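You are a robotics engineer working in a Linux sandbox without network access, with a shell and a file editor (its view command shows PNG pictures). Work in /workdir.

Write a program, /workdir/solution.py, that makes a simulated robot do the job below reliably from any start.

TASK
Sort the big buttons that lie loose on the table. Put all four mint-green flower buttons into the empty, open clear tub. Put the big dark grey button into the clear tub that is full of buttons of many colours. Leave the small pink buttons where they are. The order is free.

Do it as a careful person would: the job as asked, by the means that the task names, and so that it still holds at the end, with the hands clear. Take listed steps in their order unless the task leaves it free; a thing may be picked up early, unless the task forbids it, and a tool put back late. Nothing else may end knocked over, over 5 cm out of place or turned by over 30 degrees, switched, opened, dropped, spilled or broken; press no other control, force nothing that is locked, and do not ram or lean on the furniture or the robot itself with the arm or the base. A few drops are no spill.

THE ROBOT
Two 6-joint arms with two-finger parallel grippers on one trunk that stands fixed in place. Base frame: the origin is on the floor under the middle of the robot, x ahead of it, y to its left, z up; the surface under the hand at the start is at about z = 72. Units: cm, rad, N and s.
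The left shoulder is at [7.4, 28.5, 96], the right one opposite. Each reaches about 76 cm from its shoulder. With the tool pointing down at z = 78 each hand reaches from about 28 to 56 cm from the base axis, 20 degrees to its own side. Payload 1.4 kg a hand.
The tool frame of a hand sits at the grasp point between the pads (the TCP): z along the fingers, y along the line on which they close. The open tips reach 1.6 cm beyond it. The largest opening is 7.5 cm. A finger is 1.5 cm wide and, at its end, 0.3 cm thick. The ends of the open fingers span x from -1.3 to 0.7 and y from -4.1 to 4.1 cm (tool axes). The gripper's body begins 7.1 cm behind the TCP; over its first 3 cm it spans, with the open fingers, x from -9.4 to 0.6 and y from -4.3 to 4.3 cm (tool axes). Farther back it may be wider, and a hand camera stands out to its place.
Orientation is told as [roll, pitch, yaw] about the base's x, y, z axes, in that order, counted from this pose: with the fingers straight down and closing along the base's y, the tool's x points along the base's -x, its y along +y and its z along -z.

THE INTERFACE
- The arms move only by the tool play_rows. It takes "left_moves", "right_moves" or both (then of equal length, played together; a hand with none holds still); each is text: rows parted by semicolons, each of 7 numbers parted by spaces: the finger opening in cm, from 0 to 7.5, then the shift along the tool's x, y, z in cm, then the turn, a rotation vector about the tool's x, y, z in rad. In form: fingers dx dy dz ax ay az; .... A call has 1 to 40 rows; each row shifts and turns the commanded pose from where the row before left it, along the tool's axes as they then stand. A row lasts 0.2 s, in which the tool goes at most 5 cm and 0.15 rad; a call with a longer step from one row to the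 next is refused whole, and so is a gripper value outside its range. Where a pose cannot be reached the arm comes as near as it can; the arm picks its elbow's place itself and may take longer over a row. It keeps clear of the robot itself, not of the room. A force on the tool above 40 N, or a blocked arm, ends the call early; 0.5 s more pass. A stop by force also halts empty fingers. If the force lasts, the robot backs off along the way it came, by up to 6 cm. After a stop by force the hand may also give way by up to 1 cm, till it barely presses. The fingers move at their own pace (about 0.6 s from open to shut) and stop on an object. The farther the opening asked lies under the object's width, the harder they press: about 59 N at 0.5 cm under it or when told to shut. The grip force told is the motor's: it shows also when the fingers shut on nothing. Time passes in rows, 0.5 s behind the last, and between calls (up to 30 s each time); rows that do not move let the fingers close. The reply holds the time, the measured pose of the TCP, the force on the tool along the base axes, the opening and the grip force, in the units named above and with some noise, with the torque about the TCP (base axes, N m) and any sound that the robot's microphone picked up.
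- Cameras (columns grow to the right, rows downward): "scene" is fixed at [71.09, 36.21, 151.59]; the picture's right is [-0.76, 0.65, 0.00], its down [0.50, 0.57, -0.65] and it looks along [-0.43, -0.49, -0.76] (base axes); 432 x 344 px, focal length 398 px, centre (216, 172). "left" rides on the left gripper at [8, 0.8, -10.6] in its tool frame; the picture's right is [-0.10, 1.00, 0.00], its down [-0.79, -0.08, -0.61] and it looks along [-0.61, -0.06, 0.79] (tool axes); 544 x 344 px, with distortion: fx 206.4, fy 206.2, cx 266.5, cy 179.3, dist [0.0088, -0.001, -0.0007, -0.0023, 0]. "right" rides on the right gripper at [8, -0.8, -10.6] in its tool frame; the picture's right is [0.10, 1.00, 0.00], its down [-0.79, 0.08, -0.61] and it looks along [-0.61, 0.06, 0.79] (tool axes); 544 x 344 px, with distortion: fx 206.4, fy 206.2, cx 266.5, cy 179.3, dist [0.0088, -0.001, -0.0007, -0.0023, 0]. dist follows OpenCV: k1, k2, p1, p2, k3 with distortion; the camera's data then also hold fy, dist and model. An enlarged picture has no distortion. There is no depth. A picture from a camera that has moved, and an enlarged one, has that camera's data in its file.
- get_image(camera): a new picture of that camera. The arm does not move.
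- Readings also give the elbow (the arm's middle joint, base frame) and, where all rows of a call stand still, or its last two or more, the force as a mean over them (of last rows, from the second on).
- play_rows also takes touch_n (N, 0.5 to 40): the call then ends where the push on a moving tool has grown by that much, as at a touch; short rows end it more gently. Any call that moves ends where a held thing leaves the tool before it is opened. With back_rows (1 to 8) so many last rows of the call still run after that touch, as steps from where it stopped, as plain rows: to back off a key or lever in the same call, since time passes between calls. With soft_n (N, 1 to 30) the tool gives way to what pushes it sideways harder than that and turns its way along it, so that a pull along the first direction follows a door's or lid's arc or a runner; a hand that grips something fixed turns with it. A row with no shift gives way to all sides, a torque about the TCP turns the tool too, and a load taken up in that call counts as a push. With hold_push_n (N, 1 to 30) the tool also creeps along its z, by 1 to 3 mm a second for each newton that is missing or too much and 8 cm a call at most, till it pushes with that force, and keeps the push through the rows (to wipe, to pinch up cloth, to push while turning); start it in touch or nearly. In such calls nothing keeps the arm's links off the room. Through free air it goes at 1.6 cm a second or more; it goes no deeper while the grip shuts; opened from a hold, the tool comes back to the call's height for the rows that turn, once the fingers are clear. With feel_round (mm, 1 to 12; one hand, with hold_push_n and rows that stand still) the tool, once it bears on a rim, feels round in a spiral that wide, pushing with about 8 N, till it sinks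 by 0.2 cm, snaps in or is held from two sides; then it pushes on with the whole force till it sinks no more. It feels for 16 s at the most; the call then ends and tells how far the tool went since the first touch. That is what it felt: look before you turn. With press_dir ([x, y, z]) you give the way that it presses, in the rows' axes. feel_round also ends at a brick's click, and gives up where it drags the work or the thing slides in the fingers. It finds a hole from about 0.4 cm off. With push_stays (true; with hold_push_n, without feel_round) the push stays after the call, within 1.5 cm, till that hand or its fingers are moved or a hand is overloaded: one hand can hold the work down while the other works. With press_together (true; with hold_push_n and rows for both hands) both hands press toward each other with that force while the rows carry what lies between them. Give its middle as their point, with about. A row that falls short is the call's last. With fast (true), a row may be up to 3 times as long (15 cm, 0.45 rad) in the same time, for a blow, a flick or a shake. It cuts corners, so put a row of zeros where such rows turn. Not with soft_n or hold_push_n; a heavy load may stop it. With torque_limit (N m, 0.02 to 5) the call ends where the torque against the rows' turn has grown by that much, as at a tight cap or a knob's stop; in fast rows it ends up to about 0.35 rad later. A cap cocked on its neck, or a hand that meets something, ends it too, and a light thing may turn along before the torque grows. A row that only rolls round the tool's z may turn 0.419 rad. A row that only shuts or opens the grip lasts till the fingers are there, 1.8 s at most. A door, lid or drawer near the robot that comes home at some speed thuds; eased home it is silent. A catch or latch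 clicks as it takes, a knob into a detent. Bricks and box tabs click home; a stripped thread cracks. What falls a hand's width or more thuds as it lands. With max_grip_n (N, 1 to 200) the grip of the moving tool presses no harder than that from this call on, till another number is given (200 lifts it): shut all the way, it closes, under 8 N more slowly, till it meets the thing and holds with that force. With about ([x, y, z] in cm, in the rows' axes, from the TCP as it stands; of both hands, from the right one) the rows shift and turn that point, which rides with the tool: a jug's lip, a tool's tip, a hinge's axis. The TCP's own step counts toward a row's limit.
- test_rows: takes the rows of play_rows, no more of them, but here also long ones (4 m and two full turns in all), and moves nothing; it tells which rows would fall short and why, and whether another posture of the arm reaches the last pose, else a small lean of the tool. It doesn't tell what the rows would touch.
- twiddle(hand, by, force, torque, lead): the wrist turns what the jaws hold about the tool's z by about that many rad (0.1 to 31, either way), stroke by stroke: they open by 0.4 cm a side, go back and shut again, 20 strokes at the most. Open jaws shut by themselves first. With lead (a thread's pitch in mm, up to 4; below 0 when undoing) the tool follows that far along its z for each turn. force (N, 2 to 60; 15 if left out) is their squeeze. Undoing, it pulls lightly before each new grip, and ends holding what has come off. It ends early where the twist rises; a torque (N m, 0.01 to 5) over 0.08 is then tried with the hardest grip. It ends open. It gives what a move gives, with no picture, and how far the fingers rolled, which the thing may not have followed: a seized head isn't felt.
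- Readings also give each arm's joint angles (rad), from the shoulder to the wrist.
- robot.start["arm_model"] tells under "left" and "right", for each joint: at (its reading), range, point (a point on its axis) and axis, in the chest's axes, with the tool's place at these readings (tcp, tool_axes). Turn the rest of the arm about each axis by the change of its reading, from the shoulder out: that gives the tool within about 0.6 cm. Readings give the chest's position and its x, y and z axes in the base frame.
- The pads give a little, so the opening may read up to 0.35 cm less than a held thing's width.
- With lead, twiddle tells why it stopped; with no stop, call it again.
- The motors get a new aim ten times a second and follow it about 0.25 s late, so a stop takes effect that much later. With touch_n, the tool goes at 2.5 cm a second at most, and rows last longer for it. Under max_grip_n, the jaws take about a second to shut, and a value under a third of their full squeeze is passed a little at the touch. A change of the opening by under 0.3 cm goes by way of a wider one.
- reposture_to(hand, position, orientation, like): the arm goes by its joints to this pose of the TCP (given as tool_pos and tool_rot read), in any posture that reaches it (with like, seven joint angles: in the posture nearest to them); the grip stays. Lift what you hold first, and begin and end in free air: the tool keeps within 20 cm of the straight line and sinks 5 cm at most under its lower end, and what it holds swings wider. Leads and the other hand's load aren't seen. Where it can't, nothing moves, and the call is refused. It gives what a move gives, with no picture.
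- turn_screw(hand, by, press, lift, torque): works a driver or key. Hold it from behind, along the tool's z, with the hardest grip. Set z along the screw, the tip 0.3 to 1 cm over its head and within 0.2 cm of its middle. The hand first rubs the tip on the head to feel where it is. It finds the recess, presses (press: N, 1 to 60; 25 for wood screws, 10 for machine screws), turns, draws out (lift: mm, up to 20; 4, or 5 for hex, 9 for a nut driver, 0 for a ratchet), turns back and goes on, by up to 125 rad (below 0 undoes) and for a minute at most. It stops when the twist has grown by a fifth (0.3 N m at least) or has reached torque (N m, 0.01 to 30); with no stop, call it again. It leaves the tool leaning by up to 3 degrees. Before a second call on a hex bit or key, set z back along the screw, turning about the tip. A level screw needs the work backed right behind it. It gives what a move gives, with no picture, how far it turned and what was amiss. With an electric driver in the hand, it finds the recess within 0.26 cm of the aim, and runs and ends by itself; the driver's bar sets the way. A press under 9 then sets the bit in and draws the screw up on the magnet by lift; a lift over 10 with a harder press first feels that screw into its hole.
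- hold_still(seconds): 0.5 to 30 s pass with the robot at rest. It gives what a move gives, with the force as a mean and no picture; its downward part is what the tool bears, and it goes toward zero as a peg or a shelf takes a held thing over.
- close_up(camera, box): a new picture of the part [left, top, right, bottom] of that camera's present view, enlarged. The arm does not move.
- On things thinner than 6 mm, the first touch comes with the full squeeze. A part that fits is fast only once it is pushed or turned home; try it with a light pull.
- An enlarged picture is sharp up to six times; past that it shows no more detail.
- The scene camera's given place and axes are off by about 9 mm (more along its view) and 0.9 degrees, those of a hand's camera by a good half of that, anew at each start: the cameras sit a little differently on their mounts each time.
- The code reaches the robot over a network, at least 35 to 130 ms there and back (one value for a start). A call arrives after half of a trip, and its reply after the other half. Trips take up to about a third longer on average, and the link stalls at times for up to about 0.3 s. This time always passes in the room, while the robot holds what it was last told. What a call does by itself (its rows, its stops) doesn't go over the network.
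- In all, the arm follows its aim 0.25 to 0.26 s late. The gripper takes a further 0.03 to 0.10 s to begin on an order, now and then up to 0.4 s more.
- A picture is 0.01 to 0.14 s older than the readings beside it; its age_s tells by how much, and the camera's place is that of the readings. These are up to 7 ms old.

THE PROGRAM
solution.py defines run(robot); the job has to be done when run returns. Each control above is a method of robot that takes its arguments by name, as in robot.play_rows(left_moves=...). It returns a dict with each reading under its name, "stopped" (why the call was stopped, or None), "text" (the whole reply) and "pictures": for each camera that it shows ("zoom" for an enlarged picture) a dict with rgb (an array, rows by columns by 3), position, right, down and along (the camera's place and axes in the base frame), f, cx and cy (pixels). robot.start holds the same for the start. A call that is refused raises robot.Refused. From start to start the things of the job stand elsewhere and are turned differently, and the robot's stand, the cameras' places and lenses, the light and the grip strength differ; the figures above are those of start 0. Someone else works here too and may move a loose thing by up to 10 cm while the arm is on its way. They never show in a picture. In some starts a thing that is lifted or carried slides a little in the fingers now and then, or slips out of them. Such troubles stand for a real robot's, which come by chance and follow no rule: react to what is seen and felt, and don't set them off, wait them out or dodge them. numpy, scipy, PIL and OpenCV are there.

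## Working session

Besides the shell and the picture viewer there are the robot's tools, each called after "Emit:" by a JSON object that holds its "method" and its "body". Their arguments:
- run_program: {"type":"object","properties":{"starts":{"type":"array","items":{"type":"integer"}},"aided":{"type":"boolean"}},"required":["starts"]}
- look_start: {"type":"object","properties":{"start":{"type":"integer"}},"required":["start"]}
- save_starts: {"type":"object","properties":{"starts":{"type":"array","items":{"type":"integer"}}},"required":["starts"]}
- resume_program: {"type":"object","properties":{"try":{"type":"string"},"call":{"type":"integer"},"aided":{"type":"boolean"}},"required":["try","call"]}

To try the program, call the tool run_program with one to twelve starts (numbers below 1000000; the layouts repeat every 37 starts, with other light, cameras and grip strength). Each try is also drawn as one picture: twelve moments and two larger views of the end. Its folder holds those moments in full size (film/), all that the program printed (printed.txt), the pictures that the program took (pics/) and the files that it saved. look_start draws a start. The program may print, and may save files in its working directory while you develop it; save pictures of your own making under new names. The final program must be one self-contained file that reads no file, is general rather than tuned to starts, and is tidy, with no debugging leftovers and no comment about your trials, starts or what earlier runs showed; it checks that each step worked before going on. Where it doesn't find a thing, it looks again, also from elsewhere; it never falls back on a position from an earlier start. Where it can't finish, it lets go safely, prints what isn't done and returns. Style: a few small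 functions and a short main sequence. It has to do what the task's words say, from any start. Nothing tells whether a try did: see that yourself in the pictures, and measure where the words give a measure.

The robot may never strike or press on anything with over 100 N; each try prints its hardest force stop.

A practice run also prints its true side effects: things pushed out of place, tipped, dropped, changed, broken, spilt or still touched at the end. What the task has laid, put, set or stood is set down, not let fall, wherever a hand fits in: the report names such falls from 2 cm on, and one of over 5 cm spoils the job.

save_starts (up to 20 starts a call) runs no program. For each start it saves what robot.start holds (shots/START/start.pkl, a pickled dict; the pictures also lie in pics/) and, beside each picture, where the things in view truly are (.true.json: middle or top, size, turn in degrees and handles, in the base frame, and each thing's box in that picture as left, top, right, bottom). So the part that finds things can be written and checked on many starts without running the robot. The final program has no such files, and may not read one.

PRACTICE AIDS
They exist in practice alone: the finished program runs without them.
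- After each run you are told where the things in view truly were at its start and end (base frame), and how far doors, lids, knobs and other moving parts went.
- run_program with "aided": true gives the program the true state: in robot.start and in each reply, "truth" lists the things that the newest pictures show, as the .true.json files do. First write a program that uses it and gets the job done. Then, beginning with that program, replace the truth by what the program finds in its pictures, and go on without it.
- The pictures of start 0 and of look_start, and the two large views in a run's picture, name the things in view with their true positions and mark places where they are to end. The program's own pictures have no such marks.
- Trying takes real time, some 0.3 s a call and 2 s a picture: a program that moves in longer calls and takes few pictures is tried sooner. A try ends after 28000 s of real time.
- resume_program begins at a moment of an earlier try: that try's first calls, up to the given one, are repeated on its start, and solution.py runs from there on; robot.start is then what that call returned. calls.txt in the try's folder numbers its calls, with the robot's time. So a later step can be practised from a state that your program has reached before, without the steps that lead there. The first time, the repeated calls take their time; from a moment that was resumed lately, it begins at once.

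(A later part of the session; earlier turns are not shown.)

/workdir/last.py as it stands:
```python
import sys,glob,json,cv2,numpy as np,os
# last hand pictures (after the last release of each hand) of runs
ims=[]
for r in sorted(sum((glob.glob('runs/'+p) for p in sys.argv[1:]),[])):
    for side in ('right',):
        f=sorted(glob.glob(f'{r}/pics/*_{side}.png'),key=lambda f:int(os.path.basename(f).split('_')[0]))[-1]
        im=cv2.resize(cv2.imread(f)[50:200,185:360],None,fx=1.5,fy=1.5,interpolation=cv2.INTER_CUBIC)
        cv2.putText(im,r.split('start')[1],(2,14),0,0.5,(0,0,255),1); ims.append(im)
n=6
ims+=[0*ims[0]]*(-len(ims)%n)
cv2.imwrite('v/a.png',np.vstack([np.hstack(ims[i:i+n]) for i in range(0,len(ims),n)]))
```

View /workdir/v/a.png

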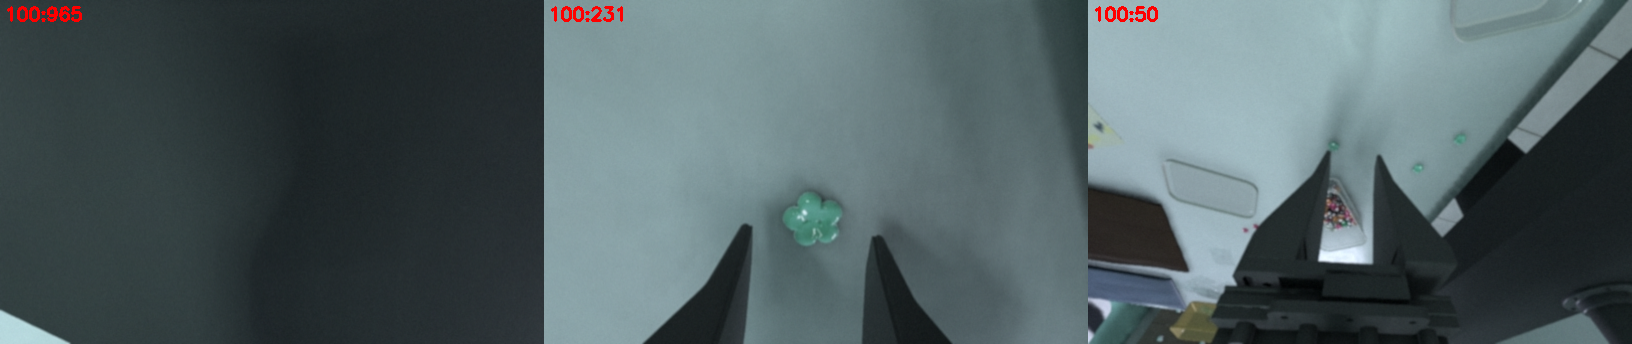

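Emit:
{"method": "run_program", "body": {"starts": [112,113,114,115,116,117,118,119,120,121,122,123]}}

```text
start 112: the program ran to its end; ended at 403 s after 298 calls; force stops 0; side effects: none; picture: runs/020_start112/film.png
truly, at the start (base frame, cm): 18 mm spare flower button middle [23.4, -9.7, 72.2], turned -151.0 degrees; sorting tub middle [26.0, -30.6, 74.0], turned -57.0 degrees; 18 mm spare flower button middle [25.3, -16.5, 72.2], turned -97.0 degrees; 18 mm spare flower button middle [26.4, -20.8, 72.2], turned -129.0 degrees; 18 mm spare flower button middle [38.6, -16.0, 72.2], turned 114.0 degrees; 18 mm spare button middle [43.7, 31.7, 72.2], turned 16.0 degrees; mixed button tub top [35.1, 19.1, 72.2], turned -43.0 degrees; 10 mm button middle [31.7, 14.5, 72.6], turned -109.0 degrees; 12.5 mm flower button middle [30.8, 15.3, 72.6], turned -14.0 degrees; 15 mm domed button middle [33.1, 13.3, 72.5], turned 24.0 degrees; 12.5 mm flower button middle [29.2, 16.7, 72.7], turned 38.0 degrees; 15 mm button middle [32.9, 15.1, 72.8], turned 98.0 degrees; 15 mm flower button middle [29.9, 18.0, 73.1], turned -6.0 degrees; 12.5 mm domed button middle [30.5, 16.5, 72.5], turned -142.0 degrees; 15 mm domed button middle [33.8, 14.4, 72.7], turned 134.0 degrees; 12.5 mm domed button middle [31.6, 16.9, 72.8], turned -176.0 degrees
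truly, at the end (base frame, cm): 18 mm spare flower button middle [27.5, -29.2, 72.6], turned 92.0 degrees; sorting tub middle [26.0, -30.6, 74.0], turned -57.0 degrees; 18 mm spare flower button middle [24.9, -30.4, 72.4], turned 155.0 degrees; 18 mm spare flower button middle [26.3, -29.6, 72.4], turned 116.0 degrees; 18 mm spare flower button middle [25.0, -32.0, 72.5], turned 15.0 degrees; 18 mm spare button middle [33.9, 19.8, 73.4], turned -41.0 degrees; mixed button tub top [35.1, 19.1, 72.2], turned -43.0 degrees; 10 mm button middle [36.8, 25.3, 72.6], turned -139.0 degrees; 12.5 mm flower button middle [36.5, 24.8, 72.7], turned -43.0 degrees; 12.5 mm button middle [35.7, 23.8, 72.9], turned 28.0 degrees; 12.5 mm flower button middle [35.9, 24.5, 72.4], turned 96.0 degrees; shirt button tub lid middle [53.0, -44.0, 75.9], turned -82.0 degrees; 15 mm flower button middle [34.9, 23.2, 72.7], turned -12.0 degrees; 15 mm flower button middle [33.8, 22.1, 73.0], turned 56.0 degrees; 12.5 mm flower button middle [37.0, 23.9, 72.4], turned -76.0 degrees; 12.5 mm button middle [35.2, 22.2, 72.9], turned 25.0 degrees
All big buttons are in their tubs.

start 113: the program ran to its end; ended at 418 s after 300 calls; force stops 0; side effects: none; picture: runs/020_start113/film.png
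truly, at the start (base frame, cm): 18 mm spare flower button middle [45.7, -17.6, 72.2], turned 65.0 degrees; sorting tub middle [26.9, -22.5, 74.0], turned -73.0 degrees; 18 mm spare flower button middle [25.0, -4.4, 72.2], turned -45.0 degrees; 18 mm spare flower button middle [35.8, -16.4, 72.2], turned 168.0 degrees; 18 mm spare flower button middle [27.7, -36.0, 72.2], turned -140.0 degrees; 18 mm spare button middle [35.1, 26.7, 72.2], turned -169.0 degrees; mixed button tub top [28.9, 6.4, 72.2], turned -5.0 degrees; mixed button tub middle [28.9, 6.4, 74.3], turned -5.0 degrees; 12.5 mm button middle [28.0, 5.2, 73.1], turned 116.0 degrees; 15 mm flower button middle [28.4, 4.0, 73.0], turned 7.0 degrees; 15 mm button middle [27.0, 6.3, 73.0], turned -28.0 degrees; 15 mm flower button middle [27.6, 7.6, 73.0], turned -123.0 degrees; 15 mm flower button middle [25.4, 2.3, 73.1], turned 32.0 degrees; 15 mm flower button middle [26.0, 8.0, 73.0], turned 94.0 degrees; 15 mm flower button middle [29.8, 5.1, 72.9], turned 28.0 degrees; 10 mm button middle [27.0, 4.1, 72.8], turned -36.0 degrees
truly, at the end (base frame, cm): 18 mm spare flower button middle [28.3, -23.4, 72.6], turned 160.0 degrees; sorting tub middle [26.9, -22.5, 74.0], turned -73.0 degrees; 18 mm spare flower button middle [28.3, -21.6, 72.4], turned -72.0 degrees; 18 mm spare button middle [28.6, 6.0, 73.5], turned 107.0 degrees; mixed button tub top [28.9, 6.4, 72.2], turned -5.0 degrees; shirt button tub lid middle [53.0, -44.0, 75.9], turned -82.0 degrees; shirt button tub middle [53.0, -44.0, 74.0], turned -82.0 degrees; sorting tub lid middle [48.5, -32.5, 72.3], turned -6.0 degrees; scale tare button middle [48.7, -67.0, 73.9], slid to -0.0 (shut 0.0, open 0.2); 10 mm button middle [26.4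, 12.4, 72.6], turned -102.0 degrees; 12.5 mm domed button middle [28.2, 12.3, 72.6], turned 144.0 degrees; 12.5 mm flower button middle [26.5, 11.8, 72.7], turned -5.0 degrees; thread spool middle [42.0, -76.0, 74.1], turned -90.0 degrees; 15 mm domed button middle [28.9, 11.8, 72.6], turned 172.0 degrees; 12.5 mm flower button middle [27.5, 11.4, 72.4], turned -38.0 degrees; 12.5 mm button middle [30.4, 11.9, 72.4], turned -170.0 degrees
truly, parts that move: scale tare button slides from 0 (shut) to 2 (open) mm: -0 at the start, -0 to -0 on the way, -0 at the end
All big buttons are in their tubs.

start 114: the program ran to its end; ended at 500 s after 356 calls; force stops 0; side effects: none; picture: runs/020_start114/film.png
truly, at the start (base frame, cm): 18 mm spare flower button middle [46.9, -18.6, 72.2], turned -124.0 degrees; sorting tub middle [32.7, -28.4, 74.0], turned 158.0 degrees; 18 mm spare flower button middle [30.9, -6.0, 72.2], turned 120.0 degrees; 18 mm spare flower button middle [25.2, -7.7, 72.2], turned -76.0 degrees; 18 mm spare flower button middle [29.1, -44.1, 72.2], turned 118.0 degrees; 18 mm spare button middle [28.3, 17.1, 72.2], turned 87.0 degrees; mixed button tub top [42.2, 1.3, 72.2], turned -26.0 degrees; 15 mm flower button middle [37.5, -1.2, 73.1], turned 11.0 degrees; 12.5 mm flower button middle [37.2, -2.7, 72.7], turned 55.0 degrees; 15 mm button middle [38.9, 1.5, 72.8], turned 170.0 degrees; 15 mm flower button middle [38.6, 0.6, 72.7], turned 16.0 degrees; 12.5 mm button middle [38.7, -0.8, 72.7], turned -18.0 degrees; 12.5 mm flower button middle [39.7, 2.7, 72.8], turned 135.0 degrees; 15 mm flower button middle [40.1, 3.8, 73.0], turned 73.0 degrees; 10 mm button middle [39.6, -0.1, 72.8], turned -58.0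 degrees; 15 mm button middle [40.4, 1.9, 73.0], turned -50.0 degrees
truly, at the end (base frame, cm): 18 mm spare flower button middle [31.5, -31.2, 72.6], turned -74.0 degrees; sorting tub middle [32.7, -28.4, 74.0], turned 158.0 degrees; 18 mm spare flower button middle [32.1, -29.7, 72.6], turned 78.0 degrees; 18 mm spare flower button middle [32.5, -27.6, 72.6], turned -157.0 degrees; 18 mm spare flower button middle [31.4, -28.7, 72.4], turned 130.0 degrees; 18 mm spare button middle [41.4, 3.2, 73.4], turned 58.0 degrees; mixed button tub top [42.2, 1.3, 72.2], turned -26.0 degrees; sorting tub lid middle [53.5, -37.5, 72.3], turned -6.0 degrees; shirt button tub lid middle [58.0, -49.0, 75.9], turned -82.0 degrees; shirt button tub middle [58.0, -49.0, 74.0], turned -82.0 degrees
truly, parts that move: scale tare button slides from 0 (shut) to 2 (open) mm: -0 at the start, -0 to -0 on the way, -0 at the end
A step failed: no grey button is under the fingers.
All big buttons are in their tubs.

start 115: the program ran to its end; ended at 521 s after 350 calls; force stops 0; side effects: none; picture: runs/020_start115/film.png
truly, at the start (base frame, cm): 18 mm spare flower button middle [49.0, -0.7, 72.2], turned 64.0 degrees; sorting tub middle [28.0, -15.3, 74.0], turned 150.0 degrees; 18 mm spare flower button middle [36.2, -9.9, 72.2], turned 171.0 degrees; 18 mm spare flower button middle [24.7, 1.2, 72.2], turned 3.0 degrees; 18 mm spare flower button middle [38.1, -31.7, 72.2], turned -41.0 degrees; 18 mm spare button middle [25.6, 22.9, 72.2], turned -79.0 degrees; mixed button tub top [38.5, 8.3, 72.2], turned -132.0 degrees; 15 mm button middle [34.4, 10.4, 72.8], turned 9.0 degrees; mixed button tub middle [38.5, 8.3, 74.3], turned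 -132.0 degrees; 10 mm button middle [33.8, 11.6, 72.6], turned 162.0 degrees; 15 mm domed button middle [32.6, 10.2, 72.5], turned -64.0 degrees; 12.5 mm button middle [34.7, 9.1, 72.8], turned -92.0 degrees; 15 mm flower button middle [36.9, 10.1, 73.0], turned -120.0 degrees; 15 mm domed button middle [33.8, 9.5, 72.7], turned 45.0 degrees; 12.5 mm flower button middle [33.7, 8.3, 72.8], turned 13.0 degrees; 12.5 mm domed button middle [36.2, 11.7, 72.8], turned 95.0 degrees
truly, at the end (base frame, cm): 18 mm spare flower button middle [29.7, -14.4, 72.5], turned 175.0 degrees; sorting tub middle [28.0, -15.3, 74.0], turned 150.0 degrees; 18 mm spare flower button middle [28.1, -14.8, 72.4], turned -176.0 degrees; 18 mm spare flower button middle [27.1, -17.3, 72.4], turned 1.0 degrees; 18 mm spare flower button middle [28.0, -13.5, 72.6], turned -87.0 degrees; 18 mm spare button middle [38.3, 8.5, 73.5], turned -72.0 degrees; mixed button tub top [38.5, 8.3, 72.2], turned -132.0 degrees; shirt button tub lid middle [58.0, -44.0, 75.9], turned -82.0 degrees; sorting tub lid middle [53.5, -32.5, 72.3], turned -6.0 degrees; 12.5 mm flower button middle [36.0, 14.1, 72.7], turned -50.0 degrees; shirt button tub middle [58.0, -44.0, 74.0], turned -82.0 degrees; 12.5 mm domed button middle [36.4, 13.9, 72.4], turned -135.0 degrees; 15 mm flower button middle [37.3, 13.5, 73.1], turned -95.0 degrees; empty zip bag middle [56.2, 57.4, 72.2], its own corners [[51.6, 59.0, 72.0], [52.7, 53.9, 72.1], [60.3, 55.6, 72.3], [59.2, 60.7, 72.3]], 100% lying open; 12.5 mm flower button middle [34.6, 12.6, 72.6], turned -102.0 degrees; 15 mm flower button middle [37.2, 13.4, 72.8], turned -50.0 degrees
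truly, parts that move: scale tare button slides from 0 (shut) to 2 (open) mm: -0 at the start, -0 to -0 on the way, -0 at the end
A step failed: no mint button is under the fingers.
All big buttons are in their tubs.

start 116: the program ran to its end; ended at 417 s after 304 calls; force stops 0; side effects: none; picture: runs/020_start116/film.png
truly, at the start (base frame, cm): 18 mm spare flower button middle [48.4, -10.5, 72.2], turned 13.0 degrees; sorting tub middle [38.1, -20.8, 74.0], turned 135.0 degrees; 18 mm spare flower button middle [32.6, -9.7, 72.2], turned 70.0 degrees; 18 mm spare flower button middle [29.3, -23.1, 72.2], turned -115.0 degrees; 18 mm spare flower button middle [26.8, -33.5, 72.2], turned -30.0 degrees; 18 mm spare button middle [36.7, 17.0, 72.2], turned -2.0 degrees; mixed button tub top [42.2, 5.2, 72.2], turned 7.0 degrees; 15 mm flower button middle [39.1, 6.2, 73.0], turned 106.0 degrees; 15 mm button middle [39.3, 3.6, 72.8], turned -158.0 degrees; 15 mm flower button middle [39.6, 0.5, 73.1], turned 44.0 degrees; 15 mm flower button middle [39.5, 2.6, 72.7], turned 49.0 degrees; 15 mm flower button middle [38.9, 7.8, 72.7], turned 38.0 degrees; 12.5 mm button middle [39.0, 8.7, 72.9], turned 77.0 degrees; 15 mm button middle [40.3, 4.7, 73.0], turned -17.0 degrees; 12.5 mm button middle [39.9, 7.3, 72.9], turned 76.0 degrees; 15 mm flower button middle [40.7, 6.1, 73.0], turned -111.0 degrees
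truly, at the end (base frame, cm): 18 mm spare flower button middle [39.6, -19.7, 72.5], turned 114.0 degrees; sorting tub middle [38.1, -20.8, 74.0], turned 135.0 degrees; 18 mm spare flower button middle [36.9, -22.2, 72.4], turned 79.0 degrees; 18 mm spare flower button middle [36.7, -20.4, 72.6], turned 129.0 degrees; 18 mm spare flower button middle [38.0, -20.0, 72.4], turned -67.0 degrees; 18 mm spare button middle [40.5, 3.0, 73.3], turned -5.0 degrees; mixed button tub top [42.2, 5.2, 72.2], turned 7.0 degrees; shirt button tub lid middle [58.0, -44.0, 75.9], turned -82.0 degrees; sorting tub lid middle [53.5, -32.5, 72.3], turned -6.0 degrees; shirt button tub middle [58.0, -44.0, 74.0], turned -82.0 degrees
truly, parts that move: scale tare button slides from 0 (shut) to 2 (open) mm: -0 at the start, -0 to -0 on the way, -0 at the end
All big buttons are in their tubs.

start 117: the program ran to its end; ended at 423 s after 298 calls; force stops 0; side effects: none; picture: runs/020_start117/film.png
truly, at the start (base frame, cm): 18 mm spare flower button middle [50.9, -14.9, 72.2], turned -142.0 degrees; sorting tub middle [45.7, -25.6, 74.0], turned -8.0 degrees; 18 mm spare flower button middle [31.5, 6.7, 72.2], turned -70.0 degrees; 18 mm spare flower button middle [36.3, -3.3, 72.2], turned 17.0 degrees; 18 mm spare flower button middle [50.8, -38.0, 72.2], turned 109.0 degrees; 18 mm spare button middle [33.8, 29.7, 72.2], turned -157.0 degrees; mixed button tub top [49.7, -0.1, 72.2], turned -4.0 degrees; 12.5 mm flower button middle [46.6, -5.7, 72.7], turned 77.0 degrees; 15 mm flower button middle [46.3, -4.2, 73.1], turned 33.0 degrees; 12.5 mm flower button middle [48.6, -5.8, 72.6], turned 25.0 degrees; 12.5 mm domed button middle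 [47.7, -5.0, 72.5], turned -104.0 degrees; 12.5 mm domed button middle [48.3, -4.0, 72.8], turned -138.0 degrees; 12.5 mm button middle [47.3, -3.4, 72.7], turned 4.0 degrees; 15 mm button middle [50.4, -4.6, 72.8], turned 137.0 degrees; 15 mm flower button middle [46.6, -2.1, 72.7], turned 38.0 degrees; 15 mm domed button middle [51.8, -5.9, 72.5], turned 63.0 degrees
truly, at the end (base frame, cm): 18 mm spare flower button middle [45.4, -26.0, 72.7], turned -168.0 degrees; sorting tub middle [45.7, -25.6, 74.0], turned -8.0 degrees; 18 mm spare flower button middle [45.0, -24.0, 72.6], turned -137.0 degrees; 18 mm spare flower button middle [44.9, -25.4, 72.4], turned -27.0 degrees; 18 mm spare flower button middle [44.8, -27.4, 72.4], turned -158.0 degrees; 18 mm spare button middle [49.9, 1.7, 73.2], turned -165.0 degrees; mixed button tub top [49.7, -0.1, 72.2], turned -4.0 degrees; thread spool middle [52.0, -71.0, 74.1], turned -90.0 degrees
truly, parts that move: scale tare button slides from 0 (shut) to 2 (open) mm: -0 at the start, -0 to -0 on the way, -0 at the end
All big buttons are in their tubs.

start 118: the program ran to its end; ended at 416 s after 285 calls; force stops 0; side effects: none; picture: runs/020_start118/film.png
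truly, at the start (base frame, cm): 18 mm spare flower button middle [39.8, -3.3, 72.2], turned -80.0 degrees; sorting tub middle [43.7, -23.8, 74.0], turned 134.0 degrees; 18 mm spare flower button middle [43.1, -2.4, 72.2], turned -143.0 degrees; 18 mm spare flower button middle [51.3, -11.9, 72.2], turned 78.0 degrees; 18 mm spare flower button middle [38.9, -42.4, 72.2], turned 59.0 degrees; 18 mm spare button middle [52.8, 24.3, 72.2], turned 126.0 degrees; mixed button tub top [39.9, 8.2, 72.2], turned -110.0 degrees; 15 mm button middle [35.3, 8.7, 72.8], turned 31.0 degrees; 10 mm button middle [34.4, 9.6, 72.6], turned -177.0 degrees; 15 mm domed button middle [33.8, 7.8, 72.5], turned -43.0 degrees; 12.5 mm flower button middle [34.8, 10.8, 72.6], turned -81.0 degrees; 15 mm flower button middle [36.9, 12.6, 73.1], turned -73.0 degrees; 15 mm domed button middle [35.1, 7.6, 72.7], turned 67.0 degrees; 12.5 mm domed button middle [36.6, 10.6, 72.8], turned 116.0 degrees; 12.5 mm button middle [36.1, 7.5, 72.8], turned -71.0 degrees; 12.5 mm flower button middle [35.4, 6.4, 72.8], turned 34.0 degrees
truly, at the end (base frame, cm): 18 mm spare flower button middle [42.3, -24.6, 72.6], turned -132.0 degrees; sorting tub middle [43.7, -23.8, 74.0], turned 134.0 degrees; 18 mm spare flower button middle [43.9, -22.3, 72.6], turned -134.0 degrees; 18 mm spare flower button middle [41.3, -25.8, 72.6], turned 96.0 degrees; 18 mm spare flower button middle [43.1, -23.3, 72.4], turned 38.0 degrees; 18 mm spare button middle [40.0, 8.4, 73.4], turned 67.0 degrees; mixed button tub top [39.9, 8.2, 72.2], turned -110.0 degrees; 12.5 mm flower button middle [35.4, 12.7, 72.7], turned -29.0 degrees; 15 mm flower button middle [36.9, 12.6, 73.1], turned -73.0 degrees; 12.5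 mm domed button middle [35.9, 12.7, 72.4], turned -114.0 degrees
truly, parts that move: scale tare button slides from 0 (shut) to 2 (open) mm: -0 at the start, -0 to -0 on the way, -0 at the end
All big buttons are in their tubs.

start 119: the program ran to its end; ended at 404 s after 284 calls; force stops 0; side effects: none; picture: runs/020_start119/film.png
truly, at the start (base frame, cm): 18 mm spare flower button middle [29.4, -0.5, 72.2], turned 144.0 degrees; sorting tub middle [25.5, -26.4, 74.0], turned -149.0 degrees; 18 mm spare flower button middle [29.7, -8.2, 72.2], turned -73.0 degrees; 18 mm spare flower button middle [32.8, -10.5, 72.2], turned -99.0 degrees; 18 mm spare flower button middle [37.4, -11.5, 72.2], turned -79.0 degrees; mixed button tub top [35.6, 23.1, 72.2], turned 17.0 degrees; mixed button tub middle [35.6, 23.1, 74.3], turned 17.0 degrees; 15 mm flower button middle [36.1, 20.7, 73.0], turned 29.0 degrees; 15 mm button middle [38.0, 19.2, 72.8], turned 158.0 degrees; 15 mm flower button middle [37.2, 20.8, 72.8], turned -148.0 degrees; 12.5 mm button middle [38.5, 20.5, 72.8], turned 57.0 degrees; 12.5 mm button middle [35.2, 21.7, 73.1], turned 138.0 degrees; 15 mm flower button middle [33.9, 18.0, 73.1], turned 54.0 degrees; 12.5 mm domed button middle [35.8, 19.0, 72.8], turned -116.0 degrees; 12.5 mm flower button middle [39.7, 20.6, 72.8], turned 162.0 degrees; 15 mm flower button middle [36.9, 22.3, 72.9], turned 50.0 degrees
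truly, at the end (base frame, cm): 18 mm spare flower button middle [26.8, -28.5, 72.6], turned -158.0 degrees; sorting tub middle [25.5, -26.4, 74.0], turned -149.0 degrees; 18 mm spare flower button middle [26.3, -27.3, 72.4], turned -17.0 degrees; 18 mm spare button middle [33.6, 22.6, 73.5], turned -32.0 degrees; mixed button tub top [35.6, 23.1, 72.2], turned 17.0 degrees; 10 mm button middle [31.1, 27.7, 72.6], turned -79.0 degrees; 12.5 mm domed button middle [32.8, 28.3, 72.6], turned 167.0 degrees; 12.5 mm flower button middle [31.3, 27.2, 72.7], turned 17.0 degrees; 15 mm domed button middle [33.6, 28.1, 72.6], turned -166.0 degrees; 12.5 mm button middle [34.9, 28.8, 72.4], turned -148.0 degrees; 12.5 mm button middle [33.7, 27.2, 72.9], turned 19.0 degrees; 15 mm button middle [36.2, 29.2, 72.7], turned -173.0 degrees; 12.5 mm flower button middle [32.4, 27.2, 72.4], turned -16.0 degrees; 15 mm flower button middle [34.9, 28.1, 72.8], turned -42.0 degrees; 12.5 mm button middle [31.8, 26.0, 72.9], turned 88.0 degrees; 12.5 mm flower button middle [31.3, 26.5, 72.4], turned 156.0 degrees
All big buttons are in their tubs.

start 120: the program ran to its end; ended at 384 s after 279 calls; force stops 0; side effects: none; picture: runs/020_start120/film.png
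truly, at the start (base frame, cm): 18 mm spare flower button middle [47.9, -14.3, 72.2], turned -148.0 degrees; sorting tub middle [35.4, -31.4, 74.0], turned 47.0 degrees; 18 mm spare flower button middle [31.0, -19.5, 72.2], turned 112.0 degrees; 18 mm spare flower button middle [39.9, -16.5, 72.2], turned 19.0 degrees; 18 mm spare flower button middle [34.5, -45.1, 72.2], turned 161.0 degrees; 18 mm spare button middle [59.2, 16.0, 72.2], turned 29.0 degrees; mixed button tub top [38.2, 9.4, 72.2], turned -177.0 degrees; 15 mm flower button middle [35.3, 7.3, 73.0], turned -146.0 degrees; 15 mm button middle [35.4, 4.8, 72.7], turned 94.0 degrees; 15 mm button middle [36.1, 3.7, 72.7], turned -8.0 degrees; 12.5 mm domed button middle [36.6, 5.2, 73.0], turned -1.0 degrees; 12.5 mm domed button middle [35.4, 9.4, 73.2], turned 115.0 degrees; 12.5 mm domed button middle [36.4, 5.8, 72.8], turned -32.0 degrees; 15 mm domed button middle [35.8, 8.8, 73.0], turned -41.0 degrees; 15 mm flower button middle [37.6, 4.4, 72.8], turned 123.0 degrees; 15 mm flower button middle [36.7, 7.5, 72.7], turned -156.0 degrees
truly, at the end (base frame, cm): 18 mm spare flower button middle [39.8, -28.9, 72.6], turned -124.0 degrees; sorting tub middle [41.7, -29.0, 74.0], turned 43.0 degrees; 18 mm spare flower button middle [41.2, -29.5, 72.4], turned 134.0 degrees; 18 mm spare flower button middle [42.1, -30.6, 72.6], turned 52.0 degrees; 18 mm spare flower button middle [40.1, -27.2, 72.4], turned 140.0 degrees; 18 mm spare button middle [36.2, 12.0, 73.2], turned -25.0 degrees; mixed button tub top [38.2, 9.4, 72.2], turned -177.0 degrees; 15 mm domed button middle [35.5, 14.9, 72.5], turned -110.0 degrees; 10 mm button middle [37.3, 15.0, 72.6], turned 116.0 degrees; 15 mm flower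 button middle [35.4, 13.9, 72.4], turned -4.0 degrees; 12.5 mm flower button middle [38.6, 15.1, 72.6], turned -148.0 degrees; 15 mm domed button middle [35.7, 13.6, 72.7], turned 0.0 degrees; 15 mm button middle [36.9, 13.8, 72.8], turned -37.0 degrees; 12.5 mm button middle [37.2, 14.3, 72.4], turned 135.0 degrees; 12.5 mm flower button middle [34.9, 12.8, 72.8], turned -33.0 degrees; 12.5 mm flower button middle [38.4, 14.2, 72.4], turned -48.0 degrees
All big buttons are in their tubs.

start 121: the program ran to its end; ended at 507 s after 348 calls; force stops 0; side effects: none; picture: runs/020_start121/film.png
truly, at the start (base frame, cm): 18 mm spare flower button middle [47.5, 1.0, 72.2], turned 17.0 degrees; sorting tub middle [54.9, -11.3, 74.0], turned 58.0 degrees; 18 mm spare flower button middle [42.3, -1.8, 72.2], turned 40.0 degrees; 18 mm spare flower button middle [44.5, -9.1, 72.2], turned -178.0 degrees; 18 mm spare flower button middle [48.6, -30.4, 72.2], turned -79.0 degrees; 18 mm spare button middle [38.1, 25.9, 72.2], turned -20.0 degrees; mixed button tub top [42.2, 11.9, 72.2], turned 28.0 degrees; 12.5 mm button middle [37.9, 14.0, 72.9], turned 98.0 degrees; 15 mm flower button middle [38.9, 11.7, 73.0], turned 127.0 degrees; 15 mm flower button middle [38.2, 13.1, 72.7], turned 59.0 degrees; 12.5 mm button middle [39.3, 13.1, 72.9], turned 97.0 degrees; 12.5 mm button middle [39.6, 15.6, 72.9], turned 30.0 degrees; 15 mm domed button middle [38.8, 15.0, 72.7], turned 131.0 degrees; 12.5 mm domed button middle [38.5, 16.5, 72.6], turned 177.0 degrees; 15 mm flower button middle [40.4, 12.2, 73.0], turned -90.0 degrees; mixed button tub middle [42.2, 11.9, 74.3], turned 28.0 degrees
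truly, at the end (base frame, cm): 18 mm spare flower button middle [55.9, -12.8, 72.6], turned 23.0 degrees; sorting tub middle [54.9, -11.3, 74.0], turned 58.0 degrees; 18 mm spare flower button middle [52.1, -9.8, 72.4], turned -14.0 degrees; 18 mm spare flower button middle [55.4, -11.7, 72.4], turned 180.0 degrees; 18 mm spare flower button middle [53.6, -11.7, 72.4], turned -25.0 degrees; 18 mm spare button middle [41.8, 11.9, 73.3], turned -165.0 degrees; mixed button tub top [42.2, 11.9, 72.2], turned 28.0 degrees; 12.5 mm domed button middle [38.5, 16.5, 72.6], turned 177.0 degrees; 10 mm button middle [36.9, 15.6, 72.6], turned -69.0 degrees; 15 mm button middle [41.7, 18.0, 72.7], turned -162.0 degrees; 12.5 mm button middle [40.5, 17.4, 72.4], turned -138.0 degrees; 15 mm domed button middle [39.3, 16.5, 72.6], turned -156.0 degrees; 12.5 mm flower button middle [37.3, 15.1, 72.7], turned 27.0 degrees; 15 mm flower button middle [40.7, 16.7, 72.8], turned -32.0 degrees; 12.5 mm flower button middle [38.3, 15.3, 72.4], turned -6.0 degrees; 12.5 mm button middle [39.6, 15.6, 72.9], turned 30.0 degrees
truly, parts that move: scale tare button slides from 0 (shut) to 2 (open) mm: -0 at the start, -0 to -0 on the way, -0 at the end
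A step failed: no grey button is under the fingers.
All big buttons are in their tubs.

start 122: the program ran to its end; ended at 414 s after 294 calls; force stops 0; side effects: none; picture: runs/020_start122/film.png
truly, at the start (base frame, cm): 18 mm spare flower button middle [52.9, -11.8, 72.2], turned -2.0 degrees; sorting tub middle [41.4, -17.1, 74.0], turned -73.0 degrees; 18 mm spare flower button middle [40.2, -7.2, 72.2], turned -156.0 degrees; 18 mm spare flower button middle [34.9, 2.4, 72.2], turned -25.0 degrees; 18 mm spare flower button middle [39.1, -27.0, 72.2], turned -94.0 degrees; 18 mm spare button middle [37.3, 17.2, 72.2], turned 58.0 degrees; mixed button tub top [46.4, 6.7, 72.2], turned 22.0 degrees; 12.5 mm button middle [42.4, 9.3, 72.9], turned 92.0 degrees; 15 mm flower button middle [43.1, 6.8, 73.0], turned 121.0 degrees; 15 mm flower button middle [42.6, 8.3, 72.7], turned 53.0 degrees; 12.5 mm button middle [43.6, 8.2, 72.9], turned 91.0 degrees; 15 mm domed button middle [43.4, 10.1, 72.7], turned 125.0 degrees; 15 mm button middle [44.1, 4.4, 72.8], turned -142.0 degrees; 12.5 mm domed button middle [43.2, 11.7, 72.6], turned 171.0 degrees; 15 mm flower button middle [44.7, 7.2, 73.0], turned -96.0 degrees; 15 mm button middle [44.7, 5.8, 73.0], turned -2.0 degrees
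truly, at the end (base frame, cm): 18 mm spare flower button middle [38.5, -18.0, 72.4], turned 0.0 degrees; sorting tub middle [41.4, -17.1, 74.0], turned -73.0 degrees; 18 mm spare flower button middle [40.6, -16.4, 72.6], turned 71.0 degrees; 18 mm spare flower button middle [42.2, -15.9, 72.6], turned -158.0 degrees; 18 mm spare flower button middle [41.6, -17.6, 72.4], turned 9.0 degrees; 18 mm spare button middle [46.0, 6.8, 73.3], turned -28.0 degrees; mixed button tub top [46.4, 6.7, 72.2], turned 22.0 degrees
All big buttons are in their tubs.

start 123: the program ran to its end; ended at 423 s after 290 calls; force stops 0; side effects: none; picture: runs/020_start123/film.png
truly, at the start (base frame, cm): 18 mm spare flower button middle [56.1, -14.4, 72.2], turned 9.0 degrees; sorting tub middle [43.2, -20.0, 74.0], turned 24.0 degrees; 18 mm spare flower button middle [28.4, -10.6, 72.2], turned -8.0 degrees; 18 mm spare flower button middle [27.0, -24.8, 72.2], turned 11.0 degrees; 18 mm spare flower button middle [26.2, -34.8, 72.2], turned -120.0 degrees; 18 mm spare button middle [32.8, 14.9, 72.2], turned 71.0 degrees; mixed button tub top [35.3, 3.1, 72.2], turned 29.0 degrees; 12.5 mm button middle [31.0, 5.1, 72.9], turned 99.0 degrees; 15 mm flower button middle [32.0, 2.8, 73.0], turned 128.0 degrees; 12.5 mm flower button middle [30.3, 6.2, 72.7], turned 29.0 degrees; 15 mm flower button middle [31.3, 4.2, 72.7], turned 60.0 degrees; 12.5 mm button middle [32.4, 4.2, 72.9], turned 98.0 degrees; 10 mm button middle [29.9, 6.7, 72.6], turned -68.0 degrees; mixed button tub middle [35.3, 3.1, 74.3], turned 29.0 degrees; 15 mm flower button middle [33.5, 3.4, 73.0], turned -89.0 degrees; 12.5 mm flower button middle [32.7, 1.9, 72.8], turned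 -170.0 degrees
truly, at the end (base frame, cm): 18 mm spare flower button middle [41.8, -17.5, 72.6], turned -80.0 degrees; sorting tub middle [43.2, -20.0, 74.0], turned 24.0 degrees; 18 mm spare flower button middle [43.3, -21.6, 72.5], turned -26.0 degrees; 18 mm spare flower button middle [42.2, -18.8, 72.6], turned 26.0 degrees; 18 mm spare flower button middle [42.6, -20.2, 72.4], turned -81.0 degrees; 18 mm spare button middle [34.9, 3.9, 73.3], turned -60.0 degrees; mixed button tub top [35.3, 3.1, 72.2], turned 29.0 degrees; sorting tub lid middle [53.5, -37.5, 72.3], turned -6.0 degrees; shirt button tub lid middle [58.0, -49.0, 75.9], turned -82.0 degrees
All big buttons are in their tubs.
```

```bash
cd /workdir && python3 last.py '020_*'
```

```text
(no output)
```

View /workdir/v/a.png

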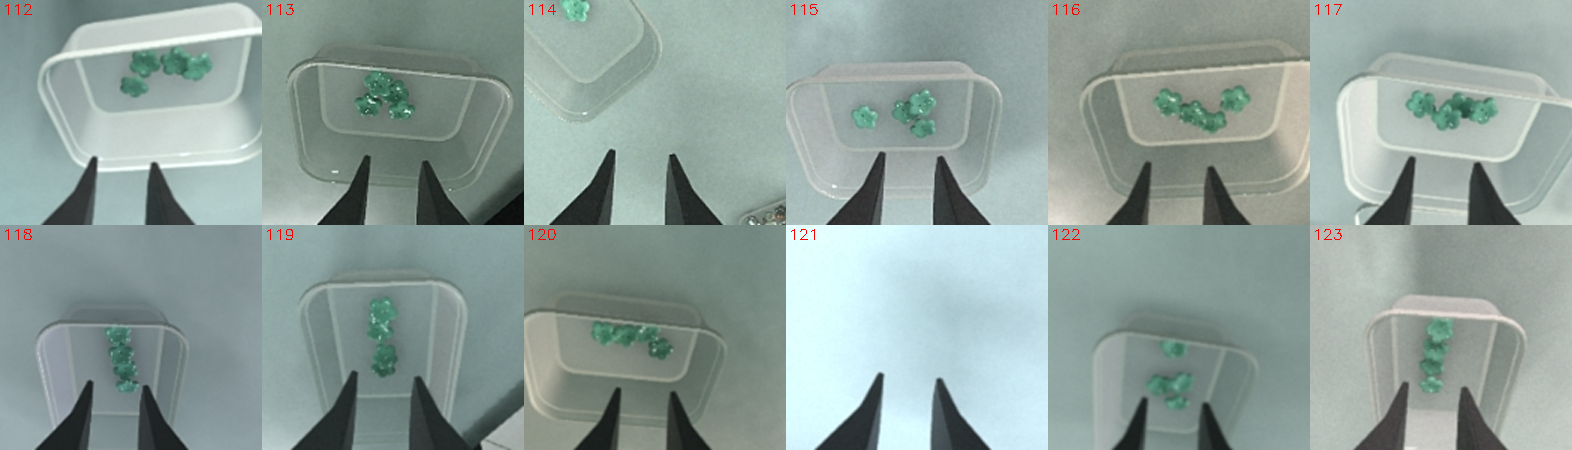

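```bash
cd /workdir && cat > seq.py <<'E'
import sys,glob,os,cv2,numpy as np
rows=[]
for r in sys.argv[1:]:
    fs=sorted(glob.glob(f'runs/{r}/pics/*_right.png'),key=lambda f:int(os.path.basename(f).split('_')[0]))
    ims=[]
    for f in [fs[i] for i in (-10,-7,-4,-2,-1)]:
        im=cv2.resize(cv2.imread(f)[85:175,225:305],None,fx=3,fy=3,interpolation=cv2.INTER_CUBIC); cv2.putText(im,r[9:]+':'+os.path.basename(f)[:3],(3,18),0,.6,(0,0,255),2); ims.append(im)
    rows.append(np.hstack(ims))
cv2.imwrite('v/a.png',np.vstack(rows))
E
python3 seq.py 020_start119
```

```text
(no output)
```

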